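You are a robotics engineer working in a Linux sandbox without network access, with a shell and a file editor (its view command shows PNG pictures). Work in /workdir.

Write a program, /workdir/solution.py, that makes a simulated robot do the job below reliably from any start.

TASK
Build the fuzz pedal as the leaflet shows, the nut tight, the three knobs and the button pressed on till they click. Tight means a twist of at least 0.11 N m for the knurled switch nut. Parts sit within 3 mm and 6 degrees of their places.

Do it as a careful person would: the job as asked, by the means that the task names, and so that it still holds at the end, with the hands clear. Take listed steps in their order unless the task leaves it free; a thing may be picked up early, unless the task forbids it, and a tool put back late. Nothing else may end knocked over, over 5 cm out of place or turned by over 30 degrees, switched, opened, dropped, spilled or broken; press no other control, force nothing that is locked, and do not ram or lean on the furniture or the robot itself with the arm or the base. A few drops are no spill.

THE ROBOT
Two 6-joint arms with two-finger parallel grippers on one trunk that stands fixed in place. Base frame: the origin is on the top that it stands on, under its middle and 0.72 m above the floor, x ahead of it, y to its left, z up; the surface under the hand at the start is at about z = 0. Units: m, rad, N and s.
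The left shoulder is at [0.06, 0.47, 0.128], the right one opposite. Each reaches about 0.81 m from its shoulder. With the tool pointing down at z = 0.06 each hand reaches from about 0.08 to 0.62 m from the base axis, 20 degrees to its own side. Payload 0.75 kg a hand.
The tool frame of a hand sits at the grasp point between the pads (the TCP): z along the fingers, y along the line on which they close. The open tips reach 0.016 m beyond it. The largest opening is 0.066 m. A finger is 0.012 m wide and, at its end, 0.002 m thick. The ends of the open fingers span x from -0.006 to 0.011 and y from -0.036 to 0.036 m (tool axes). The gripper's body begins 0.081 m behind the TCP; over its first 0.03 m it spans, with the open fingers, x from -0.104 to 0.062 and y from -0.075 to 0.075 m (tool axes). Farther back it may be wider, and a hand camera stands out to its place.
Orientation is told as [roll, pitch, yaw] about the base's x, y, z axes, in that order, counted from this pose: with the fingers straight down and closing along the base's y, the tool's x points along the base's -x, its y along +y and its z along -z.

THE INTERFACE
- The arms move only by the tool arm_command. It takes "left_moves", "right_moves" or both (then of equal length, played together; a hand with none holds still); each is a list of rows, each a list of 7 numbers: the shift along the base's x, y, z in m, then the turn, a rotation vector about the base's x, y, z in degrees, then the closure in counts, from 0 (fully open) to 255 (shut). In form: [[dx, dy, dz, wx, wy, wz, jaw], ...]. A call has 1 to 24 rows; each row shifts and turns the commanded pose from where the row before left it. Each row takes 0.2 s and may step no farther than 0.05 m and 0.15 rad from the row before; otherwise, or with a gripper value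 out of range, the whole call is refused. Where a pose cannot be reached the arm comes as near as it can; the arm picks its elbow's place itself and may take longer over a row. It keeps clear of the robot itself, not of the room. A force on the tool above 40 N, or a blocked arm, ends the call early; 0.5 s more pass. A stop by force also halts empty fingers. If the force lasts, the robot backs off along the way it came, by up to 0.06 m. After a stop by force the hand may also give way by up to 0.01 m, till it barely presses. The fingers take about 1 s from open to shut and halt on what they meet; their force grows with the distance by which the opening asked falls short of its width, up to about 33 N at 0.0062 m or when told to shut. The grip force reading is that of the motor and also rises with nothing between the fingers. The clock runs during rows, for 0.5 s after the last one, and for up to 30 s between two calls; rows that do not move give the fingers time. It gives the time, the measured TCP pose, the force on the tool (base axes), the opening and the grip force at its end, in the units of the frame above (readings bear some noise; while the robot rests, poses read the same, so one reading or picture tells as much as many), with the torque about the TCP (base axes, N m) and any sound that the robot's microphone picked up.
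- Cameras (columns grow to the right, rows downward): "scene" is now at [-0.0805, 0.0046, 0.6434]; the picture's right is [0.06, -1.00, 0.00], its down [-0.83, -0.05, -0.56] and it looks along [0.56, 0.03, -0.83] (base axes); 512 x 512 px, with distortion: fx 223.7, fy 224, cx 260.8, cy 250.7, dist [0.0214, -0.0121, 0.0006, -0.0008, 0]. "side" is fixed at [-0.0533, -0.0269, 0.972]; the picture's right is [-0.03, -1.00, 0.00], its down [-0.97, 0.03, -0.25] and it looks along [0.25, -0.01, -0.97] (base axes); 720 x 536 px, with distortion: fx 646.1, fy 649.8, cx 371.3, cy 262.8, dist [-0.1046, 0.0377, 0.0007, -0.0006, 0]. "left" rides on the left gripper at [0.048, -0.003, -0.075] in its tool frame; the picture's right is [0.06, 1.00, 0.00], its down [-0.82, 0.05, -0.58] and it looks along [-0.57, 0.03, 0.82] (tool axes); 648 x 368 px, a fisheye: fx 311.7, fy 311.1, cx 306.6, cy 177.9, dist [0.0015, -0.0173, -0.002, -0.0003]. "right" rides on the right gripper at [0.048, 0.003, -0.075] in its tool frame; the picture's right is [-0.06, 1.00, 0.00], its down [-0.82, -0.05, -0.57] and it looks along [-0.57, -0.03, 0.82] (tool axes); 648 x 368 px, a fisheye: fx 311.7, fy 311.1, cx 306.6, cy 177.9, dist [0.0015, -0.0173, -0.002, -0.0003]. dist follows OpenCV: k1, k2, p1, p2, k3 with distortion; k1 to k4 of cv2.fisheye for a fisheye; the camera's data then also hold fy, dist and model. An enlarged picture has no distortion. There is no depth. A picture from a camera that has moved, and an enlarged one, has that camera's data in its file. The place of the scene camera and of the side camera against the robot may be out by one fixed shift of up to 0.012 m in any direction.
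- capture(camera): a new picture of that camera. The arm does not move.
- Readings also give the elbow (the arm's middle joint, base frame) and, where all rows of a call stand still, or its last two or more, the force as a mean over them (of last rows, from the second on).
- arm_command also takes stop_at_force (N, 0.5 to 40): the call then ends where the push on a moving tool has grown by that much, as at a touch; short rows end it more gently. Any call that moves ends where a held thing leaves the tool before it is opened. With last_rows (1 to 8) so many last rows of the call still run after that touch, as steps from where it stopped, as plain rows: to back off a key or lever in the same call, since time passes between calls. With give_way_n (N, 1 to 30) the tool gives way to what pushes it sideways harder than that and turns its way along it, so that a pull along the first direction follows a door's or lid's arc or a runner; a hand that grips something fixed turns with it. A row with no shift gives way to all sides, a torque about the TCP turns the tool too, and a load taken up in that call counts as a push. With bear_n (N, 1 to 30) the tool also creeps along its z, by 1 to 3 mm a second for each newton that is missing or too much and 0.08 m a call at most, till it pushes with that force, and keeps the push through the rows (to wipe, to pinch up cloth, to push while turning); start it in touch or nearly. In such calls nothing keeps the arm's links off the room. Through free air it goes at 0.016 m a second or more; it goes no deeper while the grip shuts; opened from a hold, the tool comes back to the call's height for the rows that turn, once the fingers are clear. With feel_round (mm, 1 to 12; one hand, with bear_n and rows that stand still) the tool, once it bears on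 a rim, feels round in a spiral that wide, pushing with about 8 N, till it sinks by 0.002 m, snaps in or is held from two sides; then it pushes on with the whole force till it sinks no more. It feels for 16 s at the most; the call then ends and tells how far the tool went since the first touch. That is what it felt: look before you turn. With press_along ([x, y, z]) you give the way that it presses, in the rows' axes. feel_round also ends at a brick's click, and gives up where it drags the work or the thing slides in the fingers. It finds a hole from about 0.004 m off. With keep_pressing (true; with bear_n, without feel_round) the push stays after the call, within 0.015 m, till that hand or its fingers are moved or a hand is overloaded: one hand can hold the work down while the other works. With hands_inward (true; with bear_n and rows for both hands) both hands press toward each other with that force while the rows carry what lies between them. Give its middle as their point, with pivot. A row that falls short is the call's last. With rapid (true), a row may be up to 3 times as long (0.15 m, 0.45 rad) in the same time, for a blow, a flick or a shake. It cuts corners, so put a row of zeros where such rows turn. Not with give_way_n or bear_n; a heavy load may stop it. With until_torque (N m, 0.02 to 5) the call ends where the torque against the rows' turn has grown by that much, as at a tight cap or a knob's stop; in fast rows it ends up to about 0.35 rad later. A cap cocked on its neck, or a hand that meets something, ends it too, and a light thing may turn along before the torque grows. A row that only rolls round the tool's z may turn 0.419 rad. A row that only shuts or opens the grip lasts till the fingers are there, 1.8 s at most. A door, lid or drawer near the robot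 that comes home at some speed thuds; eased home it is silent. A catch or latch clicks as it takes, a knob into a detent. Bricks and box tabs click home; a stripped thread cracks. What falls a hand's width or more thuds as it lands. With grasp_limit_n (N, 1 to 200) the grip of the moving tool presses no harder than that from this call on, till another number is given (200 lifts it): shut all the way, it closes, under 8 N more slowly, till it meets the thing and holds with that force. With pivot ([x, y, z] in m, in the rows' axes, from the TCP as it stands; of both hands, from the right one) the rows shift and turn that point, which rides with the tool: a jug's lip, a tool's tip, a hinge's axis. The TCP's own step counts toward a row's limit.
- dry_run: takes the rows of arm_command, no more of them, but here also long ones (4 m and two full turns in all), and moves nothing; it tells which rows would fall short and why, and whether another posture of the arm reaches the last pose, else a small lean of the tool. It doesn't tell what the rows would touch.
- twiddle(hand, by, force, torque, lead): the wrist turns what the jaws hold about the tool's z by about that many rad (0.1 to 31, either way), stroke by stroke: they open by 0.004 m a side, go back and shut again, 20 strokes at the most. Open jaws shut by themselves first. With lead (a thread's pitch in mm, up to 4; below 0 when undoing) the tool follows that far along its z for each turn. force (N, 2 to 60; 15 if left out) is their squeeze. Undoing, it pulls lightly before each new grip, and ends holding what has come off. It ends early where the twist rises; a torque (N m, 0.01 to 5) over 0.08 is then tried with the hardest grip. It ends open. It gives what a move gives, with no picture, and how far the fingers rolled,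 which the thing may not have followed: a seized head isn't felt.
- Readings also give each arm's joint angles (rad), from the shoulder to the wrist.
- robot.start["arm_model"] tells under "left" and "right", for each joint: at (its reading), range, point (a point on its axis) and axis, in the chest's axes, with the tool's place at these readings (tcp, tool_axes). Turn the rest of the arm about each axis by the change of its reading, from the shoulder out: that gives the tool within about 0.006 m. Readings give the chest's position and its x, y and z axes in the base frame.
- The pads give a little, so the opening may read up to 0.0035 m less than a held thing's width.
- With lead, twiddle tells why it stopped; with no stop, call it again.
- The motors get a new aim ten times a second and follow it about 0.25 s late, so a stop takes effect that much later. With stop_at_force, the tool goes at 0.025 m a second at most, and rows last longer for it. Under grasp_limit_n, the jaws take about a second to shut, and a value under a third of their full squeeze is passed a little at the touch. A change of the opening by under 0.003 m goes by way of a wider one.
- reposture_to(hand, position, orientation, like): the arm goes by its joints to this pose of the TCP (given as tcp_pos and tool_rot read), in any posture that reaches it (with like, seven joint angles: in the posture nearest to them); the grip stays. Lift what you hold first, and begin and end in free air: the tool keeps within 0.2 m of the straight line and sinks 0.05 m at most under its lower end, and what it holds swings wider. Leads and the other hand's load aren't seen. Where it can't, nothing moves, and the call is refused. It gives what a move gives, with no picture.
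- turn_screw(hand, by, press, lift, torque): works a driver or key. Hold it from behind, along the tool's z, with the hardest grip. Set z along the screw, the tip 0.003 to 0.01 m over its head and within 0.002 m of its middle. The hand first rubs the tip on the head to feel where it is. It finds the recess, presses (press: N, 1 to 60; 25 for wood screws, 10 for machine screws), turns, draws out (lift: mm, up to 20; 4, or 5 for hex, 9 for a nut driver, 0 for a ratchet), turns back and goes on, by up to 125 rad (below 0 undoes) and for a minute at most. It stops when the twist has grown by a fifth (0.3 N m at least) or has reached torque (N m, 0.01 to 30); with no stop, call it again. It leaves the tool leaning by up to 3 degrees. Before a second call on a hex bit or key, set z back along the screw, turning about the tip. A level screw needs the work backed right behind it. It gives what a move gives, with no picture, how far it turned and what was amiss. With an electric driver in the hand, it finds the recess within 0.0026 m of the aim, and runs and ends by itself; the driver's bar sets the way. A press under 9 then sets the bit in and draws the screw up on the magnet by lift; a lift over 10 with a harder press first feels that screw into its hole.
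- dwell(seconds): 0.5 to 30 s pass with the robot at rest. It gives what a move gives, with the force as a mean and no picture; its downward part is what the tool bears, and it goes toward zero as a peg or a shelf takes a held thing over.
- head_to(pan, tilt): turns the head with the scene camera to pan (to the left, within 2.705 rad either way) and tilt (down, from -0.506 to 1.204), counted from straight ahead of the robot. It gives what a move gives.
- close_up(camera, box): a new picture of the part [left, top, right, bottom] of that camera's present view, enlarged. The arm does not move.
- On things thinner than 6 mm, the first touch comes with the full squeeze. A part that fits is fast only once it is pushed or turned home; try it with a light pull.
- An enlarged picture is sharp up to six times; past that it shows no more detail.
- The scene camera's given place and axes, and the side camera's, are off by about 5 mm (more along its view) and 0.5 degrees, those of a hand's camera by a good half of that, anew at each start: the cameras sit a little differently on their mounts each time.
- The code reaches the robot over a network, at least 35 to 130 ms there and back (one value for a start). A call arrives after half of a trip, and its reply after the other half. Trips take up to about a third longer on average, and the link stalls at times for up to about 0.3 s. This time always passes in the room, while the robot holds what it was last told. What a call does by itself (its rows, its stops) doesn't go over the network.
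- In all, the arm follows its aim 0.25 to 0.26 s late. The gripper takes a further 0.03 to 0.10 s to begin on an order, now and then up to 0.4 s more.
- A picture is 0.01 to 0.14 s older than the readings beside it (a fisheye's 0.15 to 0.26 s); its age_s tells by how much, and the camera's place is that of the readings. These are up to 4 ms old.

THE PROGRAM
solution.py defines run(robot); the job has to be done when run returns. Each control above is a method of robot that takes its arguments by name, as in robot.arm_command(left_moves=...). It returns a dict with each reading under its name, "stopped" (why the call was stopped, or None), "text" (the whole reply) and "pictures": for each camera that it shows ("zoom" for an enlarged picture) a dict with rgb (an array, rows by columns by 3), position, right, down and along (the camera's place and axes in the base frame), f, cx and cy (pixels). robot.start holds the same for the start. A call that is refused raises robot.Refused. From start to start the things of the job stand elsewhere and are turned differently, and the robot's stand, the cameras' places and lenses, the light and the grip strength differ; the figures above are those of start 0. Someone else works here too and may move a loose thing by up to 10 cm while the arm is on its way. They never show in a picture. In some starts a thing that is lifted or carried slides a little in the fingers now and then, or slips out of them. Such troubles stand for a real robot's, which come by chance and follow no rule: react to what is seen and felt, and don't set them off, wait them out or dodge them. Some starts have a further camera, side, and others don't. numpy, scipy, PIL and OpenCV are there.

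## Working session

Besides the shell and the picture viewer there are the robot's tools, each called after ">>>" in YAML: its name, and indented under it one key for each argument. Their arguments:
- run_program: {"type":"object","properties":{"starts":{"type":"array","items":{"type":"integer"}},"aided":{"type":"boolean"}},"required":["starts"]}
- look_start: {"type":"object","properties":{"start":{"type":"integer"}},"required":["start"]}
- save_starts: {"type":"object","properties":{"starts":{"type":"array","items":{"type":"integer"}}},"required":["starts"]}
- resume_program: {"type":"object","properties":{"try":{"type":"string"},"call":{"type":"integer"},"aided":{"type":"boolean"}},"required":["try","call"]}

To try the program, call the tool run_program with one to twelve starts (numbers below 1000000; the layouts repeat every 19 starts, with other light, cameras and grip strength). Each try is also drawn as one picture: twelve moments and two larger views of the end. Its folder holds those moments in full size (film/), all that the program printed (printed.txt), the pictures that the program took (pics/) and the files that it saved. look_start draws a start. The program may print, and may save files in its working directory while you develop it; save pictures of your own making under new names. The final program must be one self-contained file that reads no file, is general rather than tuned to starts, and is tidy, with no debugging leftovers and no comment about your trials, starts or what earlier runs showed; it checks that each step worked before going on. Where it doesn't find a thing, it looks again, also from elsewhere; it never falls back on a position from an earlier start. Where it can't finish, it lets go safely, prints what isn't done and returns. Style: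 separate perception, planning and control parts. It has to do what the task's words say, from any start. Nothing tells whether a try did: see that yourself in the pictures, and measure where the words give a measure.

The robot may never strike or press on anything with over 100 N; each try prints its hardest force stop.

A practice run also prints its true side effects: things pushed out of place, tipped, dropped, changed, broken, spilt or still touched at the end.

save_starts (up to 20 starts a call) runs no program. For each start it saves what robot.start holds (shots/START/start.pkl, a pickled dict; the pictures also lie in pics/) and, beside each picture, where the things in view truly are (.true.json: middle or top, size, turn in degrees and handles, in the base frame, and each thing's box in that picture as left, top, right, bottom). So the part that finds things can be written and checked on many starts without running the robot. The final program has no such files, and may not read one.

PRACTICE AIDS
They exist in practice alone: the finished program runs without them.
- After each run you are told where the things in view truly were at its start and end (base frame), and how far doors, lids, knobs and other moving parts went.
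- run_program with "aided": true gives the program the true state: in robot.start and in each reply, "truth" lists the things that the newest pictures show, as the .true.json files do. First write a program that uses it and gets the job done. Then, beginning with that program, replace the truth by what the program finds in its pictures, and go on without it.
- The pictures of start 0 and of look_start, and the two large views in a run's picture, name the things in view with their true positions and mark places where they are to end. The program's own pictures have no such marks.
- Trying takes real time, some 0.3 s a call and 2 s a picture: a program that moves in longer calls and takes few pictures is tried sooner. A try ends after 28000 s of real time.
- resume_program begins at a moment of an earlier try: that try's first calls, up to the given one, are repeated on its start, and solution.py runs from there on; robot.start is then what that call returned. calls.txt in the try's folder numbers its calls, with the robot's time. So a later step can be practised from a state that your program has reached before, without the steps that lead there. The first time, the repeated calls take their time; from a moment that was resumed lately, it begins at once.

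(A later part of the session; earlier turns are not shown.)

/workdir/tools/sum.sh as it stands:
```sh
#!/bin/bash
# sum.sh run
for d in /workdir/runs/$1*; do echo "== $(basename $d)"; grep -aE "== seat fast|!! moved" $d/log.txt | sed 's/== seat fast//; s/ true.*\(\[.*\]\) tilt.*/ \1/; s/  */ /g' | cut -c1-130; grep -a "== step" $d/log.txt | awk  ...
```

>>> run_program:
  starts: [108,200,201,202,203,204,205,206]
  aided: true

```text
start 108: the program ran to its end; ended at 953 s after 694 calls; force stops 0; side effects: none; picture: runs/051_start108/film.png
truly, at the start (base frame, m): pedal base middle [0.389, -0.106, 0.029], turned -169.0 degrees; block battery middle [0.093, 0.039, 0.009], turned 11.0 degrees; circuit board middle [0.333, 0.199, 0.025], turned 100.0 degrees; pedal shell middle [0.2, 0.36, 0.022], turned 178.0 degrees; nylon washer middle [0.21, -0.07, 0.017], turned -90.0 degrees; knurled switch nut middle [0.309, 0.077, 0.004], turned -133.0 degrees; footswitch button middle [0.073, 0.099, 0.006], turned -158.0 degrees; blue pedal knob middle [0.123, 0.161, 0.008], turned 29.0 degrees; red pedal knob middle [0.301, -0.258, 0.008], turned -31.0 degrees; cream pedal knob middle [0.256, 0.078, 0.008], turned 91.0 degrees; boom microphone middle [0.43, -0.12, 0.287], turned 90.0 degrees; knob board middle [0.24, -0.125, 0.008], turned -90.0 degrees; pedal leaflet middle [0.554, 0.03, 0.133], turned -90.0 degrees; case board middle [0.255, 0.28, 0.008], turned -90.0 degrees; pickup leaflet middle [0.554, 0.455, 0.133], turned -90.0 degrees
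truly, at the end (base frame, m): pedal base middle [0.179, 0.029, 0.029], turned -163.0 degrees; block battery middle [0.175, 0.039, 0.014], turned -163.0 degrees; circuit board middle [0.187, 0.0, 0.028], turned -164.0 degrees; pedal shell middle [0.179, 0.028, 0.019], turned -164.0 degrees; nylon washer middle [0.168, 0.066, 0.035], turned 151.0 degrees; knurled switch nut middle [0.167, 0.067, 0.04], turned -46.0 degrees; footswitch button middle [0.167, 0.067, 0.056], turned -156.0 degrees; blue pedal knob middle [0.183, 0.014, 0.043], turned -164.0 degrees; red pedal knob middle [0.205, -0.005, 0.043], turned -164.0 degrees; cream pedal knob middle [0.175, -0.014, 0.043], turned -163.0 degrees; case board middle [0.255, 0.281, 0.008], turned -90.0 degrees; pickup leaflet middle [0.554, 0.455, 0.133], turned -90.0 degrees; boom microphone middle [0.43, -0.12, 0.287], turned 90.0 degrees; knob board middle [0.24, -0.125, 0.008], turned -90.0 degrees
[66] set base goal 0 believed 1 true 0
[99] set battery goal 0 believed 1 true 0
[147] the left hand was stopped in row 7 (left hand): the held thing left the tool
[148] the circuit board has left the fingers
[204] the left hand was stopped in row 7 (left hand): the held thing left the tool
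[205] the shell has left the fingers
[694] the pedal is built
calls 694 t 953 real 1335

start 200: the program ran to its end; ended at 804 s after 655 calls; force stops 0; side effects: none; picture: runs/051_start200/film.png
truly, at the start (base frame, m): pedal base middle [0.317, 0.095, 0.029], turned 97.0 degrees; block battery middle [0.199, 0.125, 0.009], turned -19.0 degrees; circuit board middle [0.459, 0.235, 0.021], turned -79.0 degrees; pedal shell middle [0.297, 0.379, 0.022], turned 82.0 degrees; nylon washer middle [0.26, -0.07, 0.017], turned -90.0 degrees; knurled switch nut middle [0.144, 0.002, 0.004], turned -174.0 degrees; footswitch button middle [0.356, 0.023, 0.006], turned -26.0 degrees; blue pedal knob middle [0.087, -0.142, 0.008], turned -48.0 degrees; red pedal knob middle [0.332, -0.267, 0.008], turned -45.0 degrees; cream pedal knob middle [0.474, -0.159, 0.008], turned -25.0 degrees; boom microphone middle [0.48, -0.12, 0.287], turned 90.0 degrees; knob board middle [0.29, -0.125, 0.008], turned -90.0 degrees; case board middle [0.333, 0.31, 0.008], turned -79.0 degrees; pedal leaflet middle [0.604, 0.03, 0.133], turned -90.0 degrees; pickup leaflet middle [0.604, 0.455, 0.133], turned -90.0 degrees
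truly, at the end (base frame, m): pedal base middle [0.245, 0.014, 0.029], turned 88.0 degrees; block battery middle [0.255, 0.014, 0.014], turned 88.0 degrees; circuit board middle [0.215, 0.016, 0.028], turned 88.0 degrees; pedal shell middle [0.245, 0.015, 0.019], turned 87.0 degrees; nylon washer middle [0.284, 0.013, 0.035], turned 64.0 degrees; knurled switch nut middle [0.284, 0.013, 0.04], turned -34.0 degrees; footswitch button middle [0.284, 0.013, 0.056], turned -29.0 degrees; blue pedal knob middle [0.229, 0.015, 0.043], turned 87.0 degrees; red pedal knob middle [0.205, 0.0, 0.043], turned 88.0 degrees; cream pedal knob middle [0.206, 0.032, 0.043], turned 87.0 degrees; case board middle [0.333, 0.31, 0.008], turned -79.0 degrees; pickup leaflet middle [0.604, 0.455, 0.133], turned -90.0 degrees; knob board middle [0.29, -0.125, 0.008], turned -90.0 degrees; boom microphone middle [0.48, -0.12, 0.287], turned 90.0 degrees
[60] set base goal 0 believed 0 true 0
[73] the battery is not where it was seen
[655] the pedal is built
calls 655 t 804 real 1243

start 201: the program ran to its end; ended at 857 s after 663 calls; force stops 0; side effects: none; picture: runs/051_start201/film.png
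truly, at the start (base frame, m): pedal base middle [0.383, -0.111, 0.029], turned -92.0 degrees; block battery middle [0.371, -0.009, 0.009], turned -164.0 degrees; circuit board middle [0.216, 0.059, 0.017], turned -46.0 degrees; pedal shell middle [0.263, 0.38, 0.02], turned -86.0 degrees; nylon washer middle [0.21, -0.12, 0.017], turned -90.0 degrees; knurled switch nut middle [0.191, -0.311, 0.004], turned 54.0 degrees; footswitch button middle [0.185, -0.269, 0.01], turned -3.0 degrees; blue pedal knob middle [0.114, 0.045, 0.008], turned -180.0 degrees; red pedal knob middle [0.386, -0.276, 0.008], turned 155.0 degrees; cream pedal knob middle [0.375, -0.203, 0.008], turned -161.0 degrees; boom microphone middle [0.43, -0.17, 0.287], turned 90.0 degrees; knob board middle [0.24, -0.175, 0.008], turned -90.0 degrees; pedal leaflet middle [0.554, -0.02, 0.133], turned -90.0 degrees; case board middle [0.251, 0.259, 0.008], turned -97.0 degrees
truly, at the end (base frame, m): pedal base middle [0.261, -0.006, 0.029], turned -38.0 degrees; block battery middle [0.255, -0.014, 0.014], turned -37.0 degrees; circuit board middle [0.28, 0.017, 0.028], turned -38.0 degrees; pedal shell middle [0.261, -0.007, 0.019], turned -39.0 degrees; nylon washer middle [0.237, -0.038, 0.035], turned -21.0 degrees; knurled switch nut middle [0.237, -0.037, 0.04], turned -4.0 degrees; footswitch button middle [0.237, -0.037, 0.056], turned 74.0 degrees; blue pedal knob middle [0.271, 0.006, 0.043], turned -39.0 degrees; red pedal knob middle [0.273, 0.035, 0.043], turned -37.0 degrees; cream pedal knob middle [0.298, 0.015, 0.043], turned -39.0 degrees; case board middle [0.251, 0.259, 0.008], turned -97.0 degrees; pickup leaflet middle [0.554, 0.405, 0.133], turned -90.0 degrees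; boom microphone middle [0.43, -0.17, 0.287], turned 90.0 degrees; knob board middle [0.24, -0.175, 0.008], turned -90.0 degrees
[92] set base goal 0 believed 0 true 0
[605] the button does not lie as it seemed to
[663] the pedal is built
calls 663 t 857 real 1329

start 202: the program ran to its end; ended at 916 s after 720 calls; force stops 0; side effects: none; picture: runs/051_start202/film.png
truly, at the start (base frame, m): pedal base middle [0.098, 0.104, 0.029], turned 115.0 degrees; block battery middle [0.31, -0.021, 0.009], turned -54.0 degrees; circuit board middle [0.167, -0.008, 0.017], turned 180.0 degrees; pedal shell middle [0.318, 0.334, 0.021], turned -66.0 degrees; nylon washer middle [0.16, -0.07, 0.017], turned -90.0 degrees; knurled switch nut middle [0.162, -0.27, 0.004], turned -133.0 degrees; footswitch button middle [0.307, -0.266, 0.006], turned -71.0 degrees; blue pedal knob middle [0.233, 0.034, 0.008], turned -97.0 degrees; red pedal knob middle [0.301, 0.121, 0.008], turned -46.0 degrees; cream pedal knob middle [0.198, 0.048, 0.008], turned 166.0 degrees; boom microphone middle [0.38, -0.12, 0.287], turned 90.0 degrees; pedal leaflet middle [0.504, 0.03, 0.133], turned -90.0 degrees; case board middle [0.215, 0.29, 0.008], turned -90.0 degrees; pickup leaflet middle [0.504, 0.455, 0.133], turned -90.0 degrees; knob board middle [0.19, -0.125, 0.008], turned -90.0 degrees
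truly, at the end (base frame, m): pedal base middle [0.167, 0.127, 0.029], turned 123.0 degrees; block battery middle [0.175, 0.131, 0.014], turned 123.0 degrees; circuit board middle [0.141, 0.111, 0.028], turned 122.0 degrees; pedal shell middle [0.167, 0.127, 0.019], turned 122.0 degrees; nylon washer middle [0.2, 0.147, 0.035], turned 42.0 degrees; knurled switch nut middle [0.2, 0.148, 0.04], turned 55.0 degrees; footswitch button middle [0.2, 0.148, 0.056], turned -53.0 degrees; blue pedal knob middle [0.153, 0.118, 0.043], turned 122.0 degrees; red pedal knob middle [0.141, 0.092, 0.043], turned 122.0 degrees; cream pedal knob middle [0.125, 0.119, 0.043], turned 123.0 degrees; pickup leaflet middle [0.504, 0.455, 0.133], turned -90.0 degrees; case board middle [0.215, 0.29, 0.008], turned -90.0 degrees; boom microphone middle [0.38, -0.12, 0.287], turned 90.0 degrees; knob board middle [0.19, -0.125, 0.008], turned -90.0 degrees
[62] set base goal 0 believed 1 true 0
[265] set nut goal 0 believed 19 true 0
[679] set button goal 0 believed 1 true 0
[720] the pedal is built
calls 720 t 916 real 1350

start 203: the program ran to its end; ended at 902 s after 660 calls; force stops 0; side effects: none; picture: runs/051_start203/film.png
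truly, at the start (base frame, m): pedal base middle [0.389, -0.106, 0.029], turned -169.0 degrees; block battery middle [0.093, 0.039, 0.009], turned 11.0 degrees; circuit board middle [0.333, 0.199, 0.025], turned 100.0 degrees; pedal shell middle [0.2, 0.36, 0.022], turned 178.0 degrees; nylon washer middle [0.21, -0.07, 0.017], turned -90.0 degrees; knurled switch nut middle [0.309, 0.077, 0.004], turned -133.0 degrees; footswitch button middle [0.073, 0.099, 0.006], turned -158.0 degrees; blue pedal knob middle [0.123, 0.161, 0.008], turned 29.0 degrees; red pedal knob middle [0.301, -0.258, 0.008], turned -31.0 degrees; cream pedal knob middle [0.256, 0.078, 0.008], turned 91.0 degrees; boom microphone middle [0.43, -0.12, 0.287], turned 90.0 degrees; pedal leaflet middle [0.554, 0.03, 0.133], turned -90.0 degrees; knob board middle [0.24, -0.125, 0.008], turned -90.0 degrees; case board middle [0.255, 0.28, 0.008], turned -90.0 degrees
truly, at the end (base frame, m): pedal base middle [0.207, 0.01, 0.029], turned -109.0 degrees; block battery middle [0.197, 0.012, 0.014], turned -109.0 degrees; circuit board middle [0.235, 0.0, 0.028], turned -110.0 degrees; pedal shell middle [0.207, 0.009, 0.019], turned -111.0 degrees; nylon washer middle [0.171, 0.022, 0.035], turned 91.0 degrees; knurled switch nut middle [0.17, 0.023, 0.04], turned 72.0 degrees; footswitch button middle [0.17, 0.023, 0.056], turned -163.0 degrees; blue pedal knob middle [0.222, 0.004, 0.043], turned -110.0 degrees; red pedal knob middle [0.25, 0.011, 0.043], turned -110.0 degrees; cream pedal knob middle [0.239, -0.019, 0.043], turned -110.0 degrees; case board middle [0.255, 0.28, 0.008], turned -90.0 degrees; pickup leaflet middle [0.554, 0.455, 0.133], turned -90.0 degrees; boom microphone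 middle [0.43, -0.12, 0.287], turned 90.0 degrees; knob board middle [0.24, -0.125, 0.008], turned -90.0 degrees
[71] set base goal 0 believed 1 true 0
[102] set battery goal 0 believed 0 true 0
[660] the pedal is built
calls 660 t 902 real 1359

start 204: the program ran to its end; ended at 786 s after 613 calls; force stops 0; side effects: none; picture: runs/051_start204/film.png
truly, at the start (base frame, m): pedal base middle [0.14, 0.016, 0.029], turned 93.0 degrees; block battery middle [0.35, 0.147, 0.009], turned -118.0 degrees; circuit board middle [0.325, -0.066, 0.017], turned -62.0 degrees; pedal shell middle [0.132, 0.202, 0.022], turned -23.0 degrees; nylon washer middle [0.15, -0.12, 0.017], turned -86.0 degrees; knurled switch nut middle [0.292, -0.214, 0.004], turned 29.0 degrees; footswitch button middle [0.141, -0.191, 0.014], turned 42.0 degrees; blue pedal knob middle [0.086, -0.053, 0.008], turned -82.0 degrees; red pedal knob middle [0.223, 0.099, 0.008], turned 120.0 degrees; cream pedal knob middle [0.114, -0.288, 0.008], turned 163.0 degrees; boom microphone middle [0.38, -0.17, 0.287], turned 90.0 degrees; pedal leaflet middle [0.504, -0.02, 0.133], turned -90.0 degrees; case board middle [0.205, 0.23, 0.008], turned -90.0 degrees; knob board middle [0.184, -0.173, 0.008], turned -86.0 degrees; pickup leaflet middle [0.504, 0.405, 0.133], turned -90.0 degrees
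truly, at the end (base frame, m): pedal base middle [0.193, 0.007, 0.029], turned 121.0 degrees; block battery middle [0.202, 0.012, 0.014], turned 121.0 degrees; circuit board middle [0.167, -0.007, 0.028], turned 119.0 degrees; pedal shell middle [0.193, 0.008, 0.019], turned 118.0 degrees; nylon washer middle [0.227, 0.026, 0.035], turned 108.0 degrees; knurled switch nut middle [0.227, 0.027, 0.04], turned -73.0 degrees; footswitch button middle [0.227, 0.027, 0.056], turned 87.0 degrees; blue pedal knob middle [0.179, 0.0, 0.043], turned 119.0 degrees; red pedal knob middle [0.166, -0.026, 0.043], turned 118.0 degrees; cream pedal knob middle [0.15, 0.002, 0.043], turned 119.0 degrees; pickup leaflet middle [0.504, 0.405, 0.133], turned -90.0 degrees; case board middle [0.205, 0.23, 0.008], turned -90.0 degrees; boom microphone middle [0.38, -0.17, 0.287], turned 90.0 degrees; knob board middle [0.184, -0.173, 0.008], turned -86.0 degrees
[63] set base goal 0 believed 0 true 0
[568] the button is not where it was seen
[613] the pedal is built
calls 613 t 786 real 1251

start 205: the program ran to its end; ended at 762 s after 634 calls; force stops 0; side effects: none; picture: runs/051_start205/film.png
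truly, at the start (base frame, m): pedal base middle [0.342, -0.034, 0.029], turned -94.0 degrees; block battery middle [0.17, -0.107, 0.009], turned -126.0 degrees; circuit board middle [0.255, -0.187, 0.031], turned 164.0 degrees; pedal shell middle [0.422, 0.207, 0.02], turned 74.0 degrees; nylon washer middle [0.263, -0.161, 0.017], turned -88.0 degrees; knurled switch nut middle [0.323, -0.343, 0.004], turned 16.0 degrees; footswitch button middle [0.271, -0.368, 0.006], turned -54.0 degrees; blue pedal knob middle [0.412, -0.133, 0.008], turned 14.0 degrees; red pedal knob middle [0.167, 0.018, 0.008], turned -145.0 degrees; cream pedal knob middle [0.069, -0.18, 0.008], turned 164.0 degrees; boom microphone middle [0.48, -0.22, 0.287], turned 90.0 degrees; pickup leaflet middle [0.604, 0.355, 0.133], turned -90.0 degrees; knob board middle [0.29, -0.225, 0.008], turned -90.0 degrees; case board middle [0.306, 0.218, 0.008], turned -107.0 degrees
truly, at the end (base frame, m): pedal base middle [0.24, -0.03, 0.029], turned -70.0 degrees; block battery middle [0.23, -0.034, 0.014], turned -69.0 degrees; circuit board middle [0.268, -0.02, 0.028], turned -71.0 degrees; pedal shell middle [0.239, -0.031, 0.019], turned -71.0 degrees; nylon washer middle [0.204, -0.043, 0.035], turned 52.0 degrees; knurled switch nut middle [0.203, -0.044, 0.04], turned -75.0 degrees; footswitch button middle [0.203, -0.044, 0.056], turned 10.0 degrees; blue pedal knob middle [0.255, -0.025, 0.043], turned -71.0 degrees; red pedal knob middle [0.272, -0.002, 0.043], turned -69.0 degrees; cream pedal knob middle [0.283, -0.032, 0.043], turned -70.0 degrees; knob board middle [0.29, -0.225, 0.008], turned -90.0 degrees; case board middle [0.306, 0.218, 0.008], turned -107.0 degrees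; boom microphone middle [0.48, -0.22, 0.287], turned 90.0 degrees; pickup leaflet middle [0.604, 0.355, 0.133], turned -90.0 degrees
[57] set base goal 0 believed 0 true 0
[634] the pedal is built
calls 634 t 762 real 1214

start 206: the program ran to its end; ended at 755 s after 599 calls; force stops 0; side effects: none; picture: runs/051_start206/film.png
truly, at the start (base frame, m): pedal base middle [0.431, -0.035, 0.029], turned 87.0 degrees; block battery middle [0.263, 0.067, 0.009], turned 119.0 degrees; circuit board middle [0.186, 0.256, 0.021], turned -133.0 degrees; pedal shell middle [0.37, 0.384, 0.022], turned -48.0 degrees; nylon washer middle [0.26, -0.07, 0.017], turned -90.0 degrees; knurled switch nut middle [0.268, 0.122, 0.004], turned 1.0 degrees; footswitch button middle [0.207, 0.093, 0.006], turned -164.0 degrees; blue pedal knob middle [0.1, 0.055, 0.008], turned 102.0 degrees; red pedal knob middle [0.114, -0.11, 0.008], turned 129.0 degrees; cream pedal knob middle [0.28, -0.127, 0.016], turned 0.0 degrees; boom microphone middle [0.48, -0.12, 0.287], turned 90.0 degrees; knob board middle [0.29, -0.125, 0.008], turned -90.0 degrees; case board middle [0.312, 0.297, 0.008], turned -100.0 degrees; pedal leaflet middle [0.604, 0.03, 0.133], turned -90.0 degrees
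truly, at the end (base frame, m): pedal base middle [0.173, 0.008, 0.029], turned 148.0 degrees; block battery middle [0.178, 0.018, 0.014], turned 148.0 degrees; circuit board middle [0.156, -0.017, 0.028], turned 147.0 degrees; pedal shell middle [0.173, 0.009, 0.019], turned 146.0 degrees; nylon washer middle [0.194, 0.041, 0.035], turned 76.0 degrees; knurled switch nut middle [0.194, 0.041, 0.04], turned -92.0 degrees; footswitch button middle [0.194, 0.041, 0.056], turned -107.0 degrees; blue pedal knob middle [0.164, -0.005, 0.043], turned 147.0 degrees; red pedal knob middle [0.164, -0.034, 0.043], turned 147.0 degrees; cream pedal knob middle [0.138, -0.016, 0.043], turned 148.0 degrees; case board middle [0.312, 0.297, 0.008], turned -100.0 degrees; pickup leaflet middle [0.604, 0.455, 0.133], turned -90.0 degrees; knob board middle [0.29, -0.125, 0.008], turned -90.0 degrees; boom microphone middle [0.48, -0.12, 0.287], turned 90.0 degrees
[64] set base goal 0 believed 0 true 0
[599] the pedal is built
calls 599 t 755 real 1191
```

```bash
cd /workdir && cat solution.py && cat tools/nut.py && tools/sum.sh 051
```

```text
import sys; sys.path.insert(0,'/workdir/tools')
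from harness import *
def run(robot): dev_run(robot)
import sys,glob,re,numpy as np
for d in sorted(sum([glob.glob(f'/workdir/runs/{r}*') for r in sys.argv[1:]],[])):
    try: L=open(d+'/log.txt',errors='ignore').read().split('\n')
    except Exception: continue
    given=true=0; last=None; tot=[]; out=[]; st=None
    for l in L:
        m=re.search(r'<< take_nut (\S+)',l)
        if m: tot.append(float(m[1])+given/360); st=(given,true); gap=float(m[1])
        m=re.search(r' roll (\S+) Tz (\S+) nut (\S+)',l)
        if m:
            a,y=float(m[1])*57.3,float(m[3])
            if a>0:
                given+=a
                if last is not None: true+=(last-y+25)%360-25
            last=y
        m=re.search(r'== seat fast (\S+)',l)
        if m: out.append(f'{true:.0f}(+{true-st[1]:.0f}/{given-st[0]:.0f}{m[1][0]} g{gap:.1f})')
    if out: print(d[-11:],'tot',np.round(tot[:6],1),*out)
== 051_start108
[451] False 4.2 way 0.47 bear 16 [ -0.9 -0.6 1.5 0. 0. -25. ]
[488] False 4.2 way -0.2 bear 16 [ -0.3 -0.8 0.5 0. 0. 144. ]
[506] True 0.6 way -0.86 bear 16 [ -0. 0.1 0.5 0. 0. 139. ]
[528] True 1.2 way -0.96 bear 16 [ -0. 0.1 0.5 0. 0. 124. ]
[546] True 0.6 way -1.15 bear 16 [ -1. 0.4 0.5 0. 0. 116. ]
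[0]bas [21]bas [39]bas [52]bas [66]bas [73]bat [83]bat [99]bat [109]bat [136]boa [160]boa [170]boa [194]she [216]she [226]she [258]was [270]was [301]nut [312]nut [337]nut [552]red [563]red [587]cre [598]cre [622]blu [635]blu [655]but [670]but 
== 051_start200
[426] False 4.2 way 0.55 bear 16 [-0.3 -0. 0.5 0. 0. 56. ]
[462] False 4.2 way -0.12 bear 16 [ 0.4 -0. 0.5 0. 0. -97. ]
[483] True 0.6 way -0.78 bear 16 [ 0.4 -0. 0.5 0. 0. -102. ]
[499] True 0.6 way -0.88 bear 16 [ -0.6 -0. 0.5 0. 0. -119. ]
[515] True 0.6 way -0.98 bear 16 [ -0. 0.9 0.5 0. 0. -121. ]
[0]bas [21]bas [37]bas [48]bas [60]bas [66]bat [85]bat [96]bat [127]boa [139]boa [163]she [173]she [207]was [218]was [265]nut [276]nut [312]nut [521]red [533]red [556]cre [566]cre [585]blu [595]blu [616]but [629]but 
== 051_start201
[406] False 4.2 way 0.51 bear 16 [ -1. -0.1 0.5 0. 0. 167. ]
[430] False 1.8 way -0.16 bear 16 [ 0.5 0.7 0.5 0. 0. 88. ]
[450] True 0.9 way -0.44 bear 16 [ 0.3 0.2 0.5 0. 0. 55. ]
[465] True 0.6 way -0.59 bear 16 [-0.5 -0.4 0.5 0. 0. 47. ]
[483] True 0.6 way -0.68 bear 16 [ 0.2 -0.4 0.5 0. 0. 34. ]
[0]bas [18]bas [48]bas [67]bas [80]bas [92]bas [97]bat [112]bat [135]boa [147]boa [168]she [178]she [208]was [220]was [255]nut [265]nut [286]nut [489]red [501]red [525]cre [538]cre [561]blu [577]blu [599]but [617]but [633]but 
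== 051_start202
[415] False 2.7 way 0.62 bear 16 [ 0.2 1. 1.5 0. 0. -148. ]
[434] True 0.9 way 0.2 bear 16 [ -0.2 -0.4 1.5 0. 0. 170. ]
[456] True 1.2 way 0.05 bear 16 [ -0.2 -0.4 1.5 0. 0. 115. ]
[481] False 1.8 way -0.14 bear 16 [ 0.4 0.4 0.5 0. 0. 12. ]
[502] True 0.9 way -0.43 bear 16 [ -0.3 0.2 0.5 0. 0. -35. ]
[519] True 0.6 way -0.57 bear 16 [ -0.2 -0.7 0.5 0. 0. -58. ]
[541] True 0.9 way -0.66 bear 16 [ 0.2 0.7 0.5 0. 0. -68. ]
[0]bas [21]bas [37]bas [50]bas [62]bas [68]bat [83]bat [108]boa [118]boa [143]she [154]she [188]was [200]was [237]nut [248]nut [265]nut [277]nut [301]nut [547]red [561]red [585]cre [599]cre [620]blu [634]blu [655]but [668]but [679]but [693]but 
== 051_start203
[411] False 4.2 way 0.78 bear 16 [ 0. 0.5 0.5 0. 0. 20. ]
[437] False 1.8 way 0.12 bear 20 [ 0. 0.1 0.5 0. 0. -76. ]
[462] False 1.8 way -0.17 bear 20 [ -0.2 -0.2 0.5 0. 0. -141. ]
[479] True 0.6 way -0.46 bear 20 [ 0.4 -0.2 0.5 0. 0. -156. ]
[502] True 1.2 way -0.55 bear 20 [ 0.4 -0.2 0.5 0. 0. -169. ]
[520] True 0.6 way -0.74 bear 20 [ 0.7 0.1 0.5 0. 0. -179. ]
[0]bas [21]bas [40]bas [54]bas [71]bas [77]bat [89]bat [102]bat [114]bat [146]boa [156]boa [178]she [188]she [222]was [233]was [266]nut [277]nut [306]nut [526]red [537]red [561]cre [573]cre [593]blu [604]blu [624]but [636]but 
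== 051_start204
[379] False 4.2 way 0.46 bear 16 [ 0.3 0.2 0.5 0. 0. -22. ]
[409] False 2.7 way -0.21 bear 16 [ -0.4 -0.1 0.5 0. 0. -160. ]
[429] True 0.9 way -0.64 bear 16 [ -0.5 0.4 0.5 0. 0. 172. ]
[445] True 0.6 way -0.78 bear 16 [ -0.5 0.4 0.5 0. 0. 168. ]
[462] True 0.6 way -0.88 bear 16 [ -0.4 -0.4 0.5 0. 0. 166. ]
[0]bas [19]bas [35]bas [49]bas [63]bas [69]bat [81]bat [103]boa [115]boa [137]she [149]she [185]was [196]was [230]nut [240]nut [263]nut [468]red [479]red [501]cre [514]cre [533]blu [543]blu [562]but [580]but [590]but 
== 051_start205
[364] True 1.2 way 0.81 bear 16 [ 0.8 -0.3 1.5 0. 0. 9. ]
[396] False 4.2 way 0.62 bear 16 [ -0.5 -0.8 0.5 0. 0. 122. ]
[422] False 1.8 way -0.05 bear 16 [-0.3 0.5 0.5 0. 0. 58. ]
[446] False 1.8 way -0.34 bear 16 [-0.5 0.9 0.5 0. 0. 7. ]
[464] True 0.9 way -0.63 bear 16 [0.4 0. 0.5 0. 0. 5. ]
[480] True 0.6 way -0.77 bear 16 [-0.2 -0.6 0.5 0. 0. -1. ]
[497] True 0.6 way -0.86 bear 16 [ 0.5 -0.6 0.5 0. 0. -5. ]
[0]bas [16]bas [32]bas [43]bas [57]bas [63]bat [74]bat [98]boa [108]boa [131]she [143]she [179]was [193]was [227]nut [238]nut [264]nut [503]red [514]red [537]cre [548]cre [567]blu [580]blu [598]but [611]but 
== 051_start206
[377] False 4.2 way 0.48 bear 16 [ -0.8 0.4 0.5 0. 0. -89. ]
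[404] False 3.0 way -0.19 bear 16 [ -0.3 -0.1 0.5 0. 0. 120. ]
[420] True 0.6 way -0.67 bear 16 [ -0.3 -0.1 0.5 0. 0. 120. ]
[441] True 1.2 way -0.76 bear 16 [ -0.3 -0.1 0.5 0. 0. 119. ]
[459] True 0.9 way -0.95 bear 16 [ 0.5 0.4 0.5 0. 0. 120. ]
[0]bas [21]bas [37]bas [50]bas [64]bas [70]bat [80]bat [109]boa [118]boa [137]she [148]she [180]was [192]was [224]nut [236]nut [264]nut [465]red [475]red [498]cre [508]cre [532]blu [543]blu [563]but [574]but 
```

```bash
cd /workdir && cat src/00_head.py && awk 'length>125{print FILENAME": "FNR": "length}' src/*.py; python3 - <<'E'
import ast,re
s=open('/workdir/lib.py').read(); t=ast.parse(s)
names=set()
for n in ast.walk(t):
    if isinstance(n,(ast.FunctionDef,ast.ClassDef)): names.add(n.name)
    if isinstance(n,ast.Name) and isinstance(n.ctx,ast.Store) and n.id.isupper(): names.add(n.id)
    if isinstance(n,ast.Attribute) and isinstance(n.ctx,ast.Store): names.add(n.attr)
    if isinstance(n,(ast.Import,ast.ImportFrom)):
        for a in n.names: names.add(a.asname or a.name)
print([n for n in names if len(re.findall(r'\b'+n+r'\b',s))<2])
for f in ast.walk(t):
    if isinstance(f,ast.FunctionDef):
        st={n.id for n in ast.walk(f) if isinstance(n,ast.Name) and isinstance(n.ctx,ast.Store)}|{a.arg for a in f.args.args}
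        ld={n.id for n in ast.walk(f) if isinstance(n,ast.Name) and isinstance(n.ctx,ast.Load)}
        u=st-ld-{'_','self'}
        if u: print(f.name,u)
E
grep -nE "truth|open\(|pickle|start [0-9]|trial|TODO|debug" lib.py
```

```text
"""Assemble the fuzz pedal: battery, circuit board, shell, washer, nut, three knobs, button.

The file has four parts: geometry helpers, perception (part models, edge fitting, the search of
the table, the estimate of where everything truly is), planning (kinematics, clearance, choice
of grasps) and control (arm servo, picking, fitting, the job itself).
Poses are 4x4 matrices; lengths are in metres unless a name or docstring says millimetres.
"""
import contextlib
import copy
import functools
import itertools
from dataclasses import dataclass, field

import cv2
import numpy as np
from scipy.linalg import block_diag
from scipy.spatial import ConvexHull
from scipy.spatial.transform import Rotation

MM = 1e-3
DEG = np.pi / 180
EX, EY, EZ = np.eye(3)
HANDS = ("left", "right")


['field']
```

```bash
cd /workdir && python3 tools/nut.py 045 051; ls runs/051_start202 | head -50 | tr '\n' ' '; cat runs/051_start202/printed.txt | tail -5
```

```text
045_start57 tot [5.5 5.7 5.8 6.1 6.2 6.1] 1922(+79/69T g0.9) 2165(+243/241F g0.6) 2212(+47/69T g-0.1) 2267(+55/69T g-0.3) 2275(+8/52T g-0.4) 2279(+4/34T g-0.4) 2284(+5/52T g-0.3)
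045_start58 tot [5.6 5.7 5.7 5.8 5.7 5.7] 2071(+231/241F g0.8) 2194(+123/138F g-0.1) 2214(+20/52T g-0.5) 2215(+1/34T g-0.5) 2216(+1/34T g-0.6)
045_start59 tot [5.9 5.9 6.  6.1 6.1 6. ] 1973(+141/138F g0.7) 2071(+98/86T g0.3) 2172(+101/120F g0.0) 2208(+36/52T g-0.3) 2233(+25/52T g-0.4) 2244(+11/34T g-0.4) 2247(+3/34T g-0.5) 2248(+1/34T g-0.5)
045_start61 tot [6.  5.9 5.9 5.8 6.1 5.9] 2080(+250/241F g0.8) 2169(+89/86T g-0.0) 2253(+84/155F g-0.3) 2265(+12/52T g-0.2) 2276(+11/52T g-0.4) 2282(+6/34T g-0.2)
045_start62 tot [5.7 5.5 5.6 5.7 5.6 5.8] 2092(+240/241F g0.5) 2249(+157/223F g-0.4) 2273(+24/69T g-1.0) 2276(+3/34T g-0.7) 2278(+2/34T g-0.5)
045_start64 tot [5.5 5.6 5.7 5.9 5.8 5.9] 2093(+253/241F g0.7) 2294(+201/223F g-0.1) 2308(+14/34T g-0.5) 2309(+1/34T g-0.5) 2311(+2/34T g-0.5)
045_start66 tot [5.7 5.7 5.6 5.7 5.9 5.9] 2076(+229/241F g0.5) 2136(+60/52T g0.1) 2165(+29/52T g-0.6) 2195(+30/52T g-0.4) 2223(+28/34T g-0.3) 2229(+6/52T g-0.4) 2234(+5/34T g-0.5)
045_start72 tot [5.5 5.6 5.7 5.7 5.8 5.8] 2067(+231/241F g0.6) 2229(+162/172F g0.0) 2240(+11/52T g-0.4) 2243(+3/34T g-0.4) 2245(+2/34T g-0.4)
045_start75 tot [5.8 5.9 5.9 5.8 5.9 6. ] 2082(+231/241F g0.8) 2217(+135/155F g0.1) 2236(+19/52T g-0.3) 2255(+19/34T g-0.5) 2255(+0/34T g-0.3)
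045_start87 tot [5.5 5.8 5.6 5.7 5.7 5.9] 1955(+112/103F g0.8) 2197(+242/241F g0.2) 2219(+22/52T g-0.3) 2249(+30/52T g-0.3) 2262(+13/34T g-0.3)
51_start108 tot [5.7 5.6 5.5 5.6 5.7 5.6] 2053(+246/241F g0.6) 2244(+191/241F g-0.2) 2250(+6/34T g-0.5) 2265(+15/69T g-0.4) 2272(+7/34T g-0.7)
51_start200 tot [5.4 5.6 5.7 5.8 5.5 5.5] 2094(+251/241F g0.2) 2247(+153/241F g-0.1) 2253(+6/34T g-0.2) 2270(+17/34T g-0.5) 2272(+2/34T g-0.6)
51_start201 tot [5.6 5.6 5.8 5.6 5.7 5.3] 2095(+246/241F g0.7) 2175(+80/103F g-0.1) 2209(+34/52T g-0.4) 2216(+7/34T g-0.5) 2229(+13/34T g-0.4)
51_start202 tot [5.6 5.7 5.7 5.8 5.8 5.7] 1986(+143/155F g0.6) 2023(+37/52T g0.1) 2075(+52/69T g-0.3) 2176(+101/103F g0.1) 2222(+46/52T g-0.4) 2245(+23/34T g-0.4) 2254(+9/52T g-0.3)
51_start203 tot [5.6 5.8 5.8 5.7 5.9 6.3] 2098(+252/241F g0.8) 2194(+96/103F g-0.1) 2258(+64/103F g-0.3) 2274(+16/34T g-0.2) 2287(+13/69T g-0.6) 2296(+9/34T g-0.7)
51_start204 tot [5.5 5.5 5.6 5.6 5.7 5.6] 2085(+252/241F g0.4) 2223(+138/155F g-0.2) 2250(+27/52T g-0.6) 2253(+3/34T g-0.6) 2255(+2/34T g-0.7)
51_start205 tot [5.8 5.9 6.  6.  5.7 5.7] 1909(+69/69T g0.8) 2155(+246/241F g0.4) 2219(+64/103F g-0.3) 2270(+51/103F g-0.3) 2272(+2/52T g-0.4) 2278(+6/34T g-0.3) 2282(+4/34T g-0.2)
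51_start206 tot [5.7 5.8 5.6 5.7 5.6 5.7] 2083(+230/241F g0.4) 2234(+151/172F g0.0) 2234(+0/34T g-0.4) 2235(+1/69T g-0.6) 2235(+0/52T g-0.6)
calls.txt cp_0.pkl cp_108.pkl cp_118.pkl cp_143.pkl cp_154.pkl cp_188.pkl cp_200.pkl cp_21.pkl cp_237.pkl cp_248.pkl cp_265.pkl cp_277.pkl cp_301.pkl cp_37.pkl cp_50.pkl cp_547.pkl cp_561.pkl cp_585.pkl cp_599.pkl cp_62.pkl cp_620.pkl cp_634.pkl cp_655.pkl cp_668.pkl cp_679.pkl cp_68.pkl cp_693.pkl cp_83.pkl film film.png log.txt map_21.pkl map_37.pkl moves.pkl ov pics printed.txt solution.py [62] set base goal 0 believed 1 true 0
[265] set nut goal 0 believed 19 true 0
[679] set button goal 0 believed 1 true 0
[720] the pedal is built
calls 720 t 916 real 1350
```

```bash
cd /workdir && cat tools/lg.sh; grep -aE "^\[(4[0-9][0-9]|5[0-4][0-9])\]" runs/051_start202/log.txt | grep -aE "roll|turn of|seat fast|take_nut|t=" | grep -aE "roll|turn of|seat fast|<< take_nut|bear_n': 1[0-9]" | sed "s/{'bear_n.*}//" | cut -c1-210 | head -120
```

```text
#!/bin/bash
# lg.sh run [from to] : events only, or full log between calls
d=$(ls -d /workdir/runs/$1* | head -1)
if [ -z "$2" ]; then grep -E "== seat|PRINT|!!|any way|<< (take_nut|tighten)|lower to|grasp |>> (set_down|press_home|search)|pointer" $d/log.txt | cut -c1-170 | head -${N:-70}
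else awk -v a=$2 -v b=$3 '{n=substr($1,2,length($1)-2)+0; if(n>=a&&n<=b)print}' $d/log.txt | sed -E 's/ +/ /g; s/\[ /[/g; s/ \]/]/g' | cut -c1-${W:-170}; fi
[400] t=533  l 5 [0. 0. 0.]  p [207.  136.8  51.1] F [-0.5, -0.5, 22.5] Tz 0.09 w 18.9 33.3  
[400]    roll 0.3 Tz 0.09 nut 346.0 base 126.0 [0.171, 0.118, 0.029]
[401] t=534  l 5 [ 0. -0.  0.]  p [207.  136.8  50.8] F [-0.2, -3.0, 24.5] Tz 0.12 w 19.2 32.8  
[401]    roll 0.3 Tz 0.12 nut 330.0 base 126.0 [0.171, 0.118, 0.029]
[402] t=536  l 5 [ 0. -0.  0.]  p [206.8 136.9  50.4] F [0.0, 0.5, 23.1] Tz 0.24 w 19.2 32.9  
[402]    roll 0.3 Tz 0.24 nut 313.0 base 126.0 [0.171, 0.118, 0.029]
[403]    turn of shell 2.5
[404] t=538  l 5 [ 0. -0.  0.]  p [206.8 136.9  50.3] F [-1.3, 1.6, 22.5] Tz 0.24 w 19.2 32.8  
[404]    roll 0.3 Tz 0.24 nut 296.0 base 126.0 [0.171, 0.118, 0.029]
[405]    turn of shell 2.7
[406] t=540  l 5 [ 0. -0.  0.]  p [206.9 136.9  50.3] F [-1.1, 1.5, 19.5] Tz 0.27 w 19.2 33.2  
[406]    roll 0.3 Tz 0.27 nut 280.0 base 125.0 [0.172, 0.118, 0.029]
[407]    turn of shell 2.8
[408] t=542  l 5 [ 0. -0.  0.]  p [207.  136.8  50.3] F [-1.6, 0.5, 19.4] Tz 0.24 w 19.2 33.0  
[408]    roll 0.3 Tz 0.24 nut 263.0 base 125.0 [0.172, 0.118, 0.029]
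[409]    turn of shell 2.8
[410] t=544  l 5 [-0. -0. -0.]  p [207.1 136.7  50.4] F [0.6, -1.2, 21.1] Tz 0.32 w 19.2 33.0  
[410]    roll 0.3 Tz 0.32 nut 246.0 base 125.0 [0.172, 0.118, 0.029]
[411]    turn of shell 3.4
[412] t=546  l 5 [-0. -0. -0.]  p [207.2 136.6  50.5] F [-0.9, -1.3, 25.6] Tz 0.31 w 19.2 32.9  
[412]    roll 0.3 Tz 0.31 nut 230.0 base 125.0 [0.172, 0.118, 0.029]
[413]    turn of shell 3.1
[414] t=548  l 5 [-0. -0. -0.]  p [207.3 136.5  50.6] F [-1.1, 0.8, 23.4] Tz 0.38 w 19.2 32.9  
[414]    roll 0.3 Tz 0.38 nut 213.0 base 125.0 [0.172, 0.118, 0.029]
[415] == seat fast False 2.7 way 0.62 bear 16 true [   0.2    1.     1.5    0.     0.  -148. ] tilt 0
[419]    roll -2.69 Tz -0.03 nut 210.0 base 126.0 [0.171, 0.12, 0.029]
[428] << take_nut 0.07
[429] t=565  l 8 [0. 0. 0.]  p [206.4 139.1  51.1] F [-0.2, -2.4, 20.1] Tz 0.1 w 19.0 33.8  
[430] t=566  l 5 [0. 0. 0.]  p [206.5 139.   51.1] F [-0.1, -0.8, 19.0] Tz 0.21 w 19.0 33.3  
[430]    roll 0.3 Tz 0.21 nut 205.0 base 126.0 [0.171, 0.12, 0.029]
[431] t=568  l 5 [ 0. -0.  0.]  p [206.6 138.9  51.1] F [1.6, -2.0, 21.9] Tz 0.37 w 19.0 33.5  
[431]    roll 0.3 Tz 0.37 nut 189.0 base 126.0 [0.171, 0.12, 0.029]
[432]    turn of shell 1.8
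[433] t=570  l 5 [ 0. -0.  0.]  p [206.6 138.7  51.1] F [1.1, -3.2, 22.6] Tz 0.46 w 19.0 33.0  
[433]    roll 0.3 Tz 0.46 nut 173.0 base 125.0 [0.171, 0.12, 0.029]
[434] == seat fast True 0.9 way 0.2 bear 16 true [ -0.2  -0.4   1.5   0.    0.  170. ] tilt 0
[438]    roll -0.87 Tz 0.01 nut 169.0 base 127.0 [0.17, 0.122, 0.029]
[448] << take_nut -0.31
[449] t=587  l 8 [0. 0. 0.]  p [205.5 141.7  51.2] F [0.2, -1.7, 20.9] Tz 0.09 w 19.9 33.1  
[450] t=588  l 5 [0. 0. 0.]  p [205.2 140.4  51.1] F [2.2, -3.8, 20.9] Tz 0.22 w 19.3 33.1  
[450]    roll 0.3 Tz 0.22 nut 165.0 base 126.0 [0.17, 0.121, 0.029]
[451] t=590  l 5 [ 0. -0.  0.]  p [205.  140.2  51.2] F [-2.3, 4.3, 18.5] Tz 0.2 w 19.0 33.6  
[451]    roll 0.3 Tz 0.2 nut 150.0 base 126.0 [0.17, 0.121, 0.029]
[452]    turn of shell 2.3
[453] t=592  l 5 [ 0. -0.  0.]  p [204.8 140.2  51.2] F [-1.1, 0.6, 19.4] Tz 0.26 w 19.0 33.2  
[453]    roll 0.3 Tz 0.26 nut 133.0 base 126.0 [0.17, 0.121, 0.029]
[454]    turn of shell 2.7
[455] t=594  l 5 [ 0. -0.  0.]  p [204.7 140.3  51.2] F [-1.2, 1.3, 19.5] Tz 0.44 w 19.3 32.7  
[455]    roll 0.3 Tz 0.44 nut 117.0 base 126.0 [0.17, 0.121, 0.029]
[456] == seat fast True 1.2 way 0.05 bear 16 true [ -0.2  -0.4   1.5   0.    0.  115. ] tilt 0
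[460]    roll -1.19 Tz 0.03 nut 114.0 base 127.0 [0.17, 0.122, 0.029]
[469] << take_nut 0.1
[470] t=610  l 8 [0. 0. 0.]  p [205.4 142.3  51.4] F [0.3, -1.5, 21.7] Tz 0.15 w 19.2 32.5  
[471] t=612  l 5 [0. 0. 0.]  p [205.6 142.2  51.2] F [-1.3, 0.2, 20.9] Tz 0.24 w 19.2 32.7  
[471]    roll 0.3 Tz 0.24 nut 96.0 base 126.0 [0.17, 0.122, 0.029]
[472] t=613  l 5 [ 0. -0.  0.]  p [205.8 142.1  51.2] F [0.7, -0.8, 23.1] Tz 0.23 w 19.3 32.9  
[472]    roll 0.3 Tz 0.23 nut 79.0 base 126.0 [0.17, 0.122, 0.029]
[473]    turn of shell 2.3
[474] t=615  l 5 [ 0. -0.  0.]  p [205.6 141.4  51.1] F [-1.5, 1.0, 15.9] Tz 0.27 w 19.2 32.7  
[474]    roll 0.3 Tz 0.27 nut 62.0 base 126.0 [0.17, 0.122, 0.029]
[475]    turn of shell 2.7
[476] t=617  l 5 [ 0. -0.  0.]  p [205.5 141.3  51.1] F [0.5, -1.2, 22.5] Tz 0.28 w 19.2 32.6  
[476]    roll 0.3 Tz 0.28 nut 45.0 base 126.0 [0.17, 0.122, 0.029]
[477]    turn of shell 2.1
[478] t=619  l 5 [ 0. -0.  0.]  p [205.5 141.2  51.1] F [-0.3, -1.5, 23.6] Tz 0.29 w 19.2 32.8  
[478]    roll 0.3 Tz 0.29 nut 28.0 base 126.0 [0.17, 0.122, 0.029]
[479]    turn of shell 2.8
[480] t=621  l 5 [ 0. -0. -0.]  p [205.  141.   51.1] F [-0.7, 0.3, 21.7] Tz 0.43 w 19.2 32.8  
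[480]    roll 0.3 Tz 0.43 nut 13.0 base 126.0 [0.17, 0.122, 0.029]
[481] == seat fast False 1.8 way -0.14 bear 16 true [ 0.4  0.4  0.5  0.   0.  12. ] tilt 0
[485]    roll -1.8 Tz 0.05 nut 12.0 base 126.0 [0.169, 0.124, 0.029]
[496] << take_nut -0.38
[497] t=639  l 8 [0. 0. 0.]  p [204.6 143.5  50.8] F [-0.3, -2.2, 21.8] Tz 0.23 w 19.7 32.5  
[498] t=640  l 5 [0. 0. 0.]  p [204.9 143.5  50.7] F [-5.0, 7.7, 17.7] Tz 0.25 w 19.7 32.7  
[498]    roll 0.3 Tz 0.25 nut 355.0 base 126.0 [0.169, 0.124, 0.029]
[499] t=642  l 5 [ 0. -0.  0.]  p [205.3 143.4  50.8] F [-2.5, 1.3, 17.6] Tz 0.43 w 19.5 32.8  
[499]    roll 0.3 Tz 0.43 nut 341.0 base 125.0 [0.169, 0.123, 0.029]
[500]    turn of shell 3.2
[501] t=644  l 5 [ 0. -0.  0.]  p [206.1 143.3  50.4] F [-0.2, -1.8, 18.9] Tz 0.45 w 19.5 33.4  
[501]    roll 0.3 Tz 0.45 nut 326.0 base 125.0 [0.169, 0.123, 0.029]
[502] == seat fast True 0.9 way -0.43 bear 16 true [ -0.3   0.2   0.5   0.    0.  -35. ] tilt 0
[506]    roll -0.87 Tz 0.08 nut 325.0 base 125.0 [0.169, 0.125, 0.029]
[514] << take_nut -0.4
[515] t=659  l 8 [0. 0. 0.]  p [204.9 144.7  50.9] F [0.8, -2.5, 20.1] Tz -0.02 w 19.3 32.7  
[516] t=660  l 5 [0. 0. 0.]  p [205.6 145.4  50.9] F [-1.0, 2.2, 18.6] Tz 0.42 w 19.3 33.1  
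[516]    roll 0.3 Tz 0.42 nut 318.0 base 125.0 [0.169, 0.125, 0.029]
[517]    turn of shell 2.1
[518] t=662  l 5 [ 0. -0.  0.]  p [206.4 145.5  50.7] F [1.1, -3.4, 21.4] Tz 0.5 w 19.5 32.6  
[518]    roll 0.3 Tz 0.5 nut 302.0 base 125.0 [0.169, 0.124, 0.029]
[519] == seat fast True 0.6 way -0.57 bear 16 true [ -0.2  -0.7   0.5   0.    0.  -58. ] tilt 0
[523]    roll -0.59 Tz 0.02 nut 302.0 base 124.0 [0.168, 0.126, 0.029]
[534] << take_nut -0.31
[535] t=680  l 8 [0. 0. 0.]  p [204.3 143.9  51. ] F [0.4, -1.2, 20.2] Tz 0.24 w 19.6 33.0  
[536] t=681  l 5 [0. 0. 0.]  p [204.5 144.3  50.7] F [-1.2, 0.2, 20.5] Tz 0.32 w 19.9 32.9  
[536]    roll 0.3 Tz 0.32 nut 297.0 base 124.0 [0.168, 0.126, 0.029]
[537]    turn of shell 2.1
[538] t=683  l 5 [ 0. -0.  0.]  p [205.7 145.8  50.5] F [-2.4, 5.6, 21.8] Tz 0.36 w 19.0 33.2  
[538]    roll 0.3 Tz 0.36 nut 297.0 base 123.0 [0.168, 0.126, 0.029]
[539]    turn of shell 2.3
[540] t=685  l 5 [ 0. -0.  0.]  p [208.  146.7  50.6] F [-0.3, 5.9, 17.3] Tz 0.48 w 19.6 33.0  
[540]    roll 0.3 Tz 0.48 nut 293.0 base 123.0 [0.168, 0.126, 0.029]
[541] == seat fast True 0.9 way -0.66 bear 16 true [  0.2   0.7   0.5   0.    0.  -68. ] tilt 0
```

```bash
cd /workdir && grep -al "crack" runs/*/log.txt | head; grep -ah "heard:" runs/04[3-5]*/log.txt runs/051*/log.txt | sed 's/.*heard://' | cut -c1-60 | sort | uniq -c | sort -rn | head; for d in runs/045*; do echo $d $(grep -a "== seat fast" $d/log.txt | awk '{printf "%s%s/%s ", substr($5,1,1),$6,$8}'); done; python3 tools/nut.py 044 043 | cut -c1-11,45-400
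```

```text
     94  snap
      1  snap | stopped in row 10 (right hand): it sank and bears ag
      1  snap | stopped in row 10 (left hand): it sank and bears aga
runs/045_start57 T1.2/0.94 F4.2/0.75 T1.2/0.08 T1.2/-0.11 T0.9/-0.3 T0.6/-0.45 T0.9/-0.54
runs/045_start58 F4.2/0.55 F2.4/-0.12 T0.9/-0.5 T0.6/-0.64 T0.6/-0.74
runs/045_start59 F2.4/0.9 T1.5/0.52 F2.1/0.28 T0.9/-0.05 T0.9/-0.19 T0.6/-0.34 T0.6/-0.43 T0.6/-0.53
runs/045_start61 F4.2/0.73 T1.5/0.06 F2.7/-0.18 T0.9/-0.61 T0.9/-0.75 T0.6/-0.9
runs/045_start62 F4.2/0.55 F3.9/-0.11 T1.2/-0.74 T0.6/-0.93 T0.6/-1.02
runs/045_start64 F4.2/0.71 F3.9/0.05 T0.6/-0.57 T0.6/-0.67 T0.6/-0.77
runs/045_start66 F4.2/0.74 T0.9/0.07 T0.9/-0.07 T0.9/-0.21 T0.6/-0.36 T0.9/-0.45 T0.6/-0.59
runs/045_start72 F4.2/0.61 F3.0/-0.06 T0.9/-0.54 T0.6/-0.68 T0.6/-0.78
runs/045_start75 F4.2/0.71 F2.7/0.05 T0.9/-0.38 T0.6/-0.53 T0.6/-0.62
runs/045_start87 F1.8/0.58 F4.2/0.3 T0.9/-0.37 T0.9/-0.52 T0.6/-0.66
044_start5172(+230/241F g0.5) 2216(+144/155F g-0.1) 2220(+4/34T g-0.4) 2225(+5/34T g-0.8) 2248(+23/52T g-0.7)
044_start5385(+250/241F g0.5) 2161(+76/69T g-0.1) 2211(+50/52T g-0.1) 2216(+5/34T g-0.4) 2219(+3/34T g-0.4) 2219(+0/34T g-0.3)
044_start5475(+225/241F g0.6) 2253(+178/206F g-0.0) 2253(+0/52T g-0.4) 2254(+1/34T g-0.6) 2253(+-1/52T g-0.4)
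044_start5612(+76/86T g0.6) 2037(+125/138F g0.5) 2237(+200/206F g0.1) 2239(+2/34T g-0.2) 2256(+17/34T g-0.3) 2270(+14/52T g-0.3)
044_start6882(+139/138F g0.9) 2071(+89/86T g0.4) 2182(+111/120F g0.1) 2197(+15/34T g-0.2) 2215(+18/34T g-0.4) 2223(+8/34T g-0.3) 2237(+14/52T g-0.4) 2254(+17/34T g-0.4)
044_start7195(+249/241F g0.9) 2233(+138/155F g1.3) 2250(+17/52T g0.9) 2267(+17/52T g0.2) 2270(+3/34T g-0.3)
```

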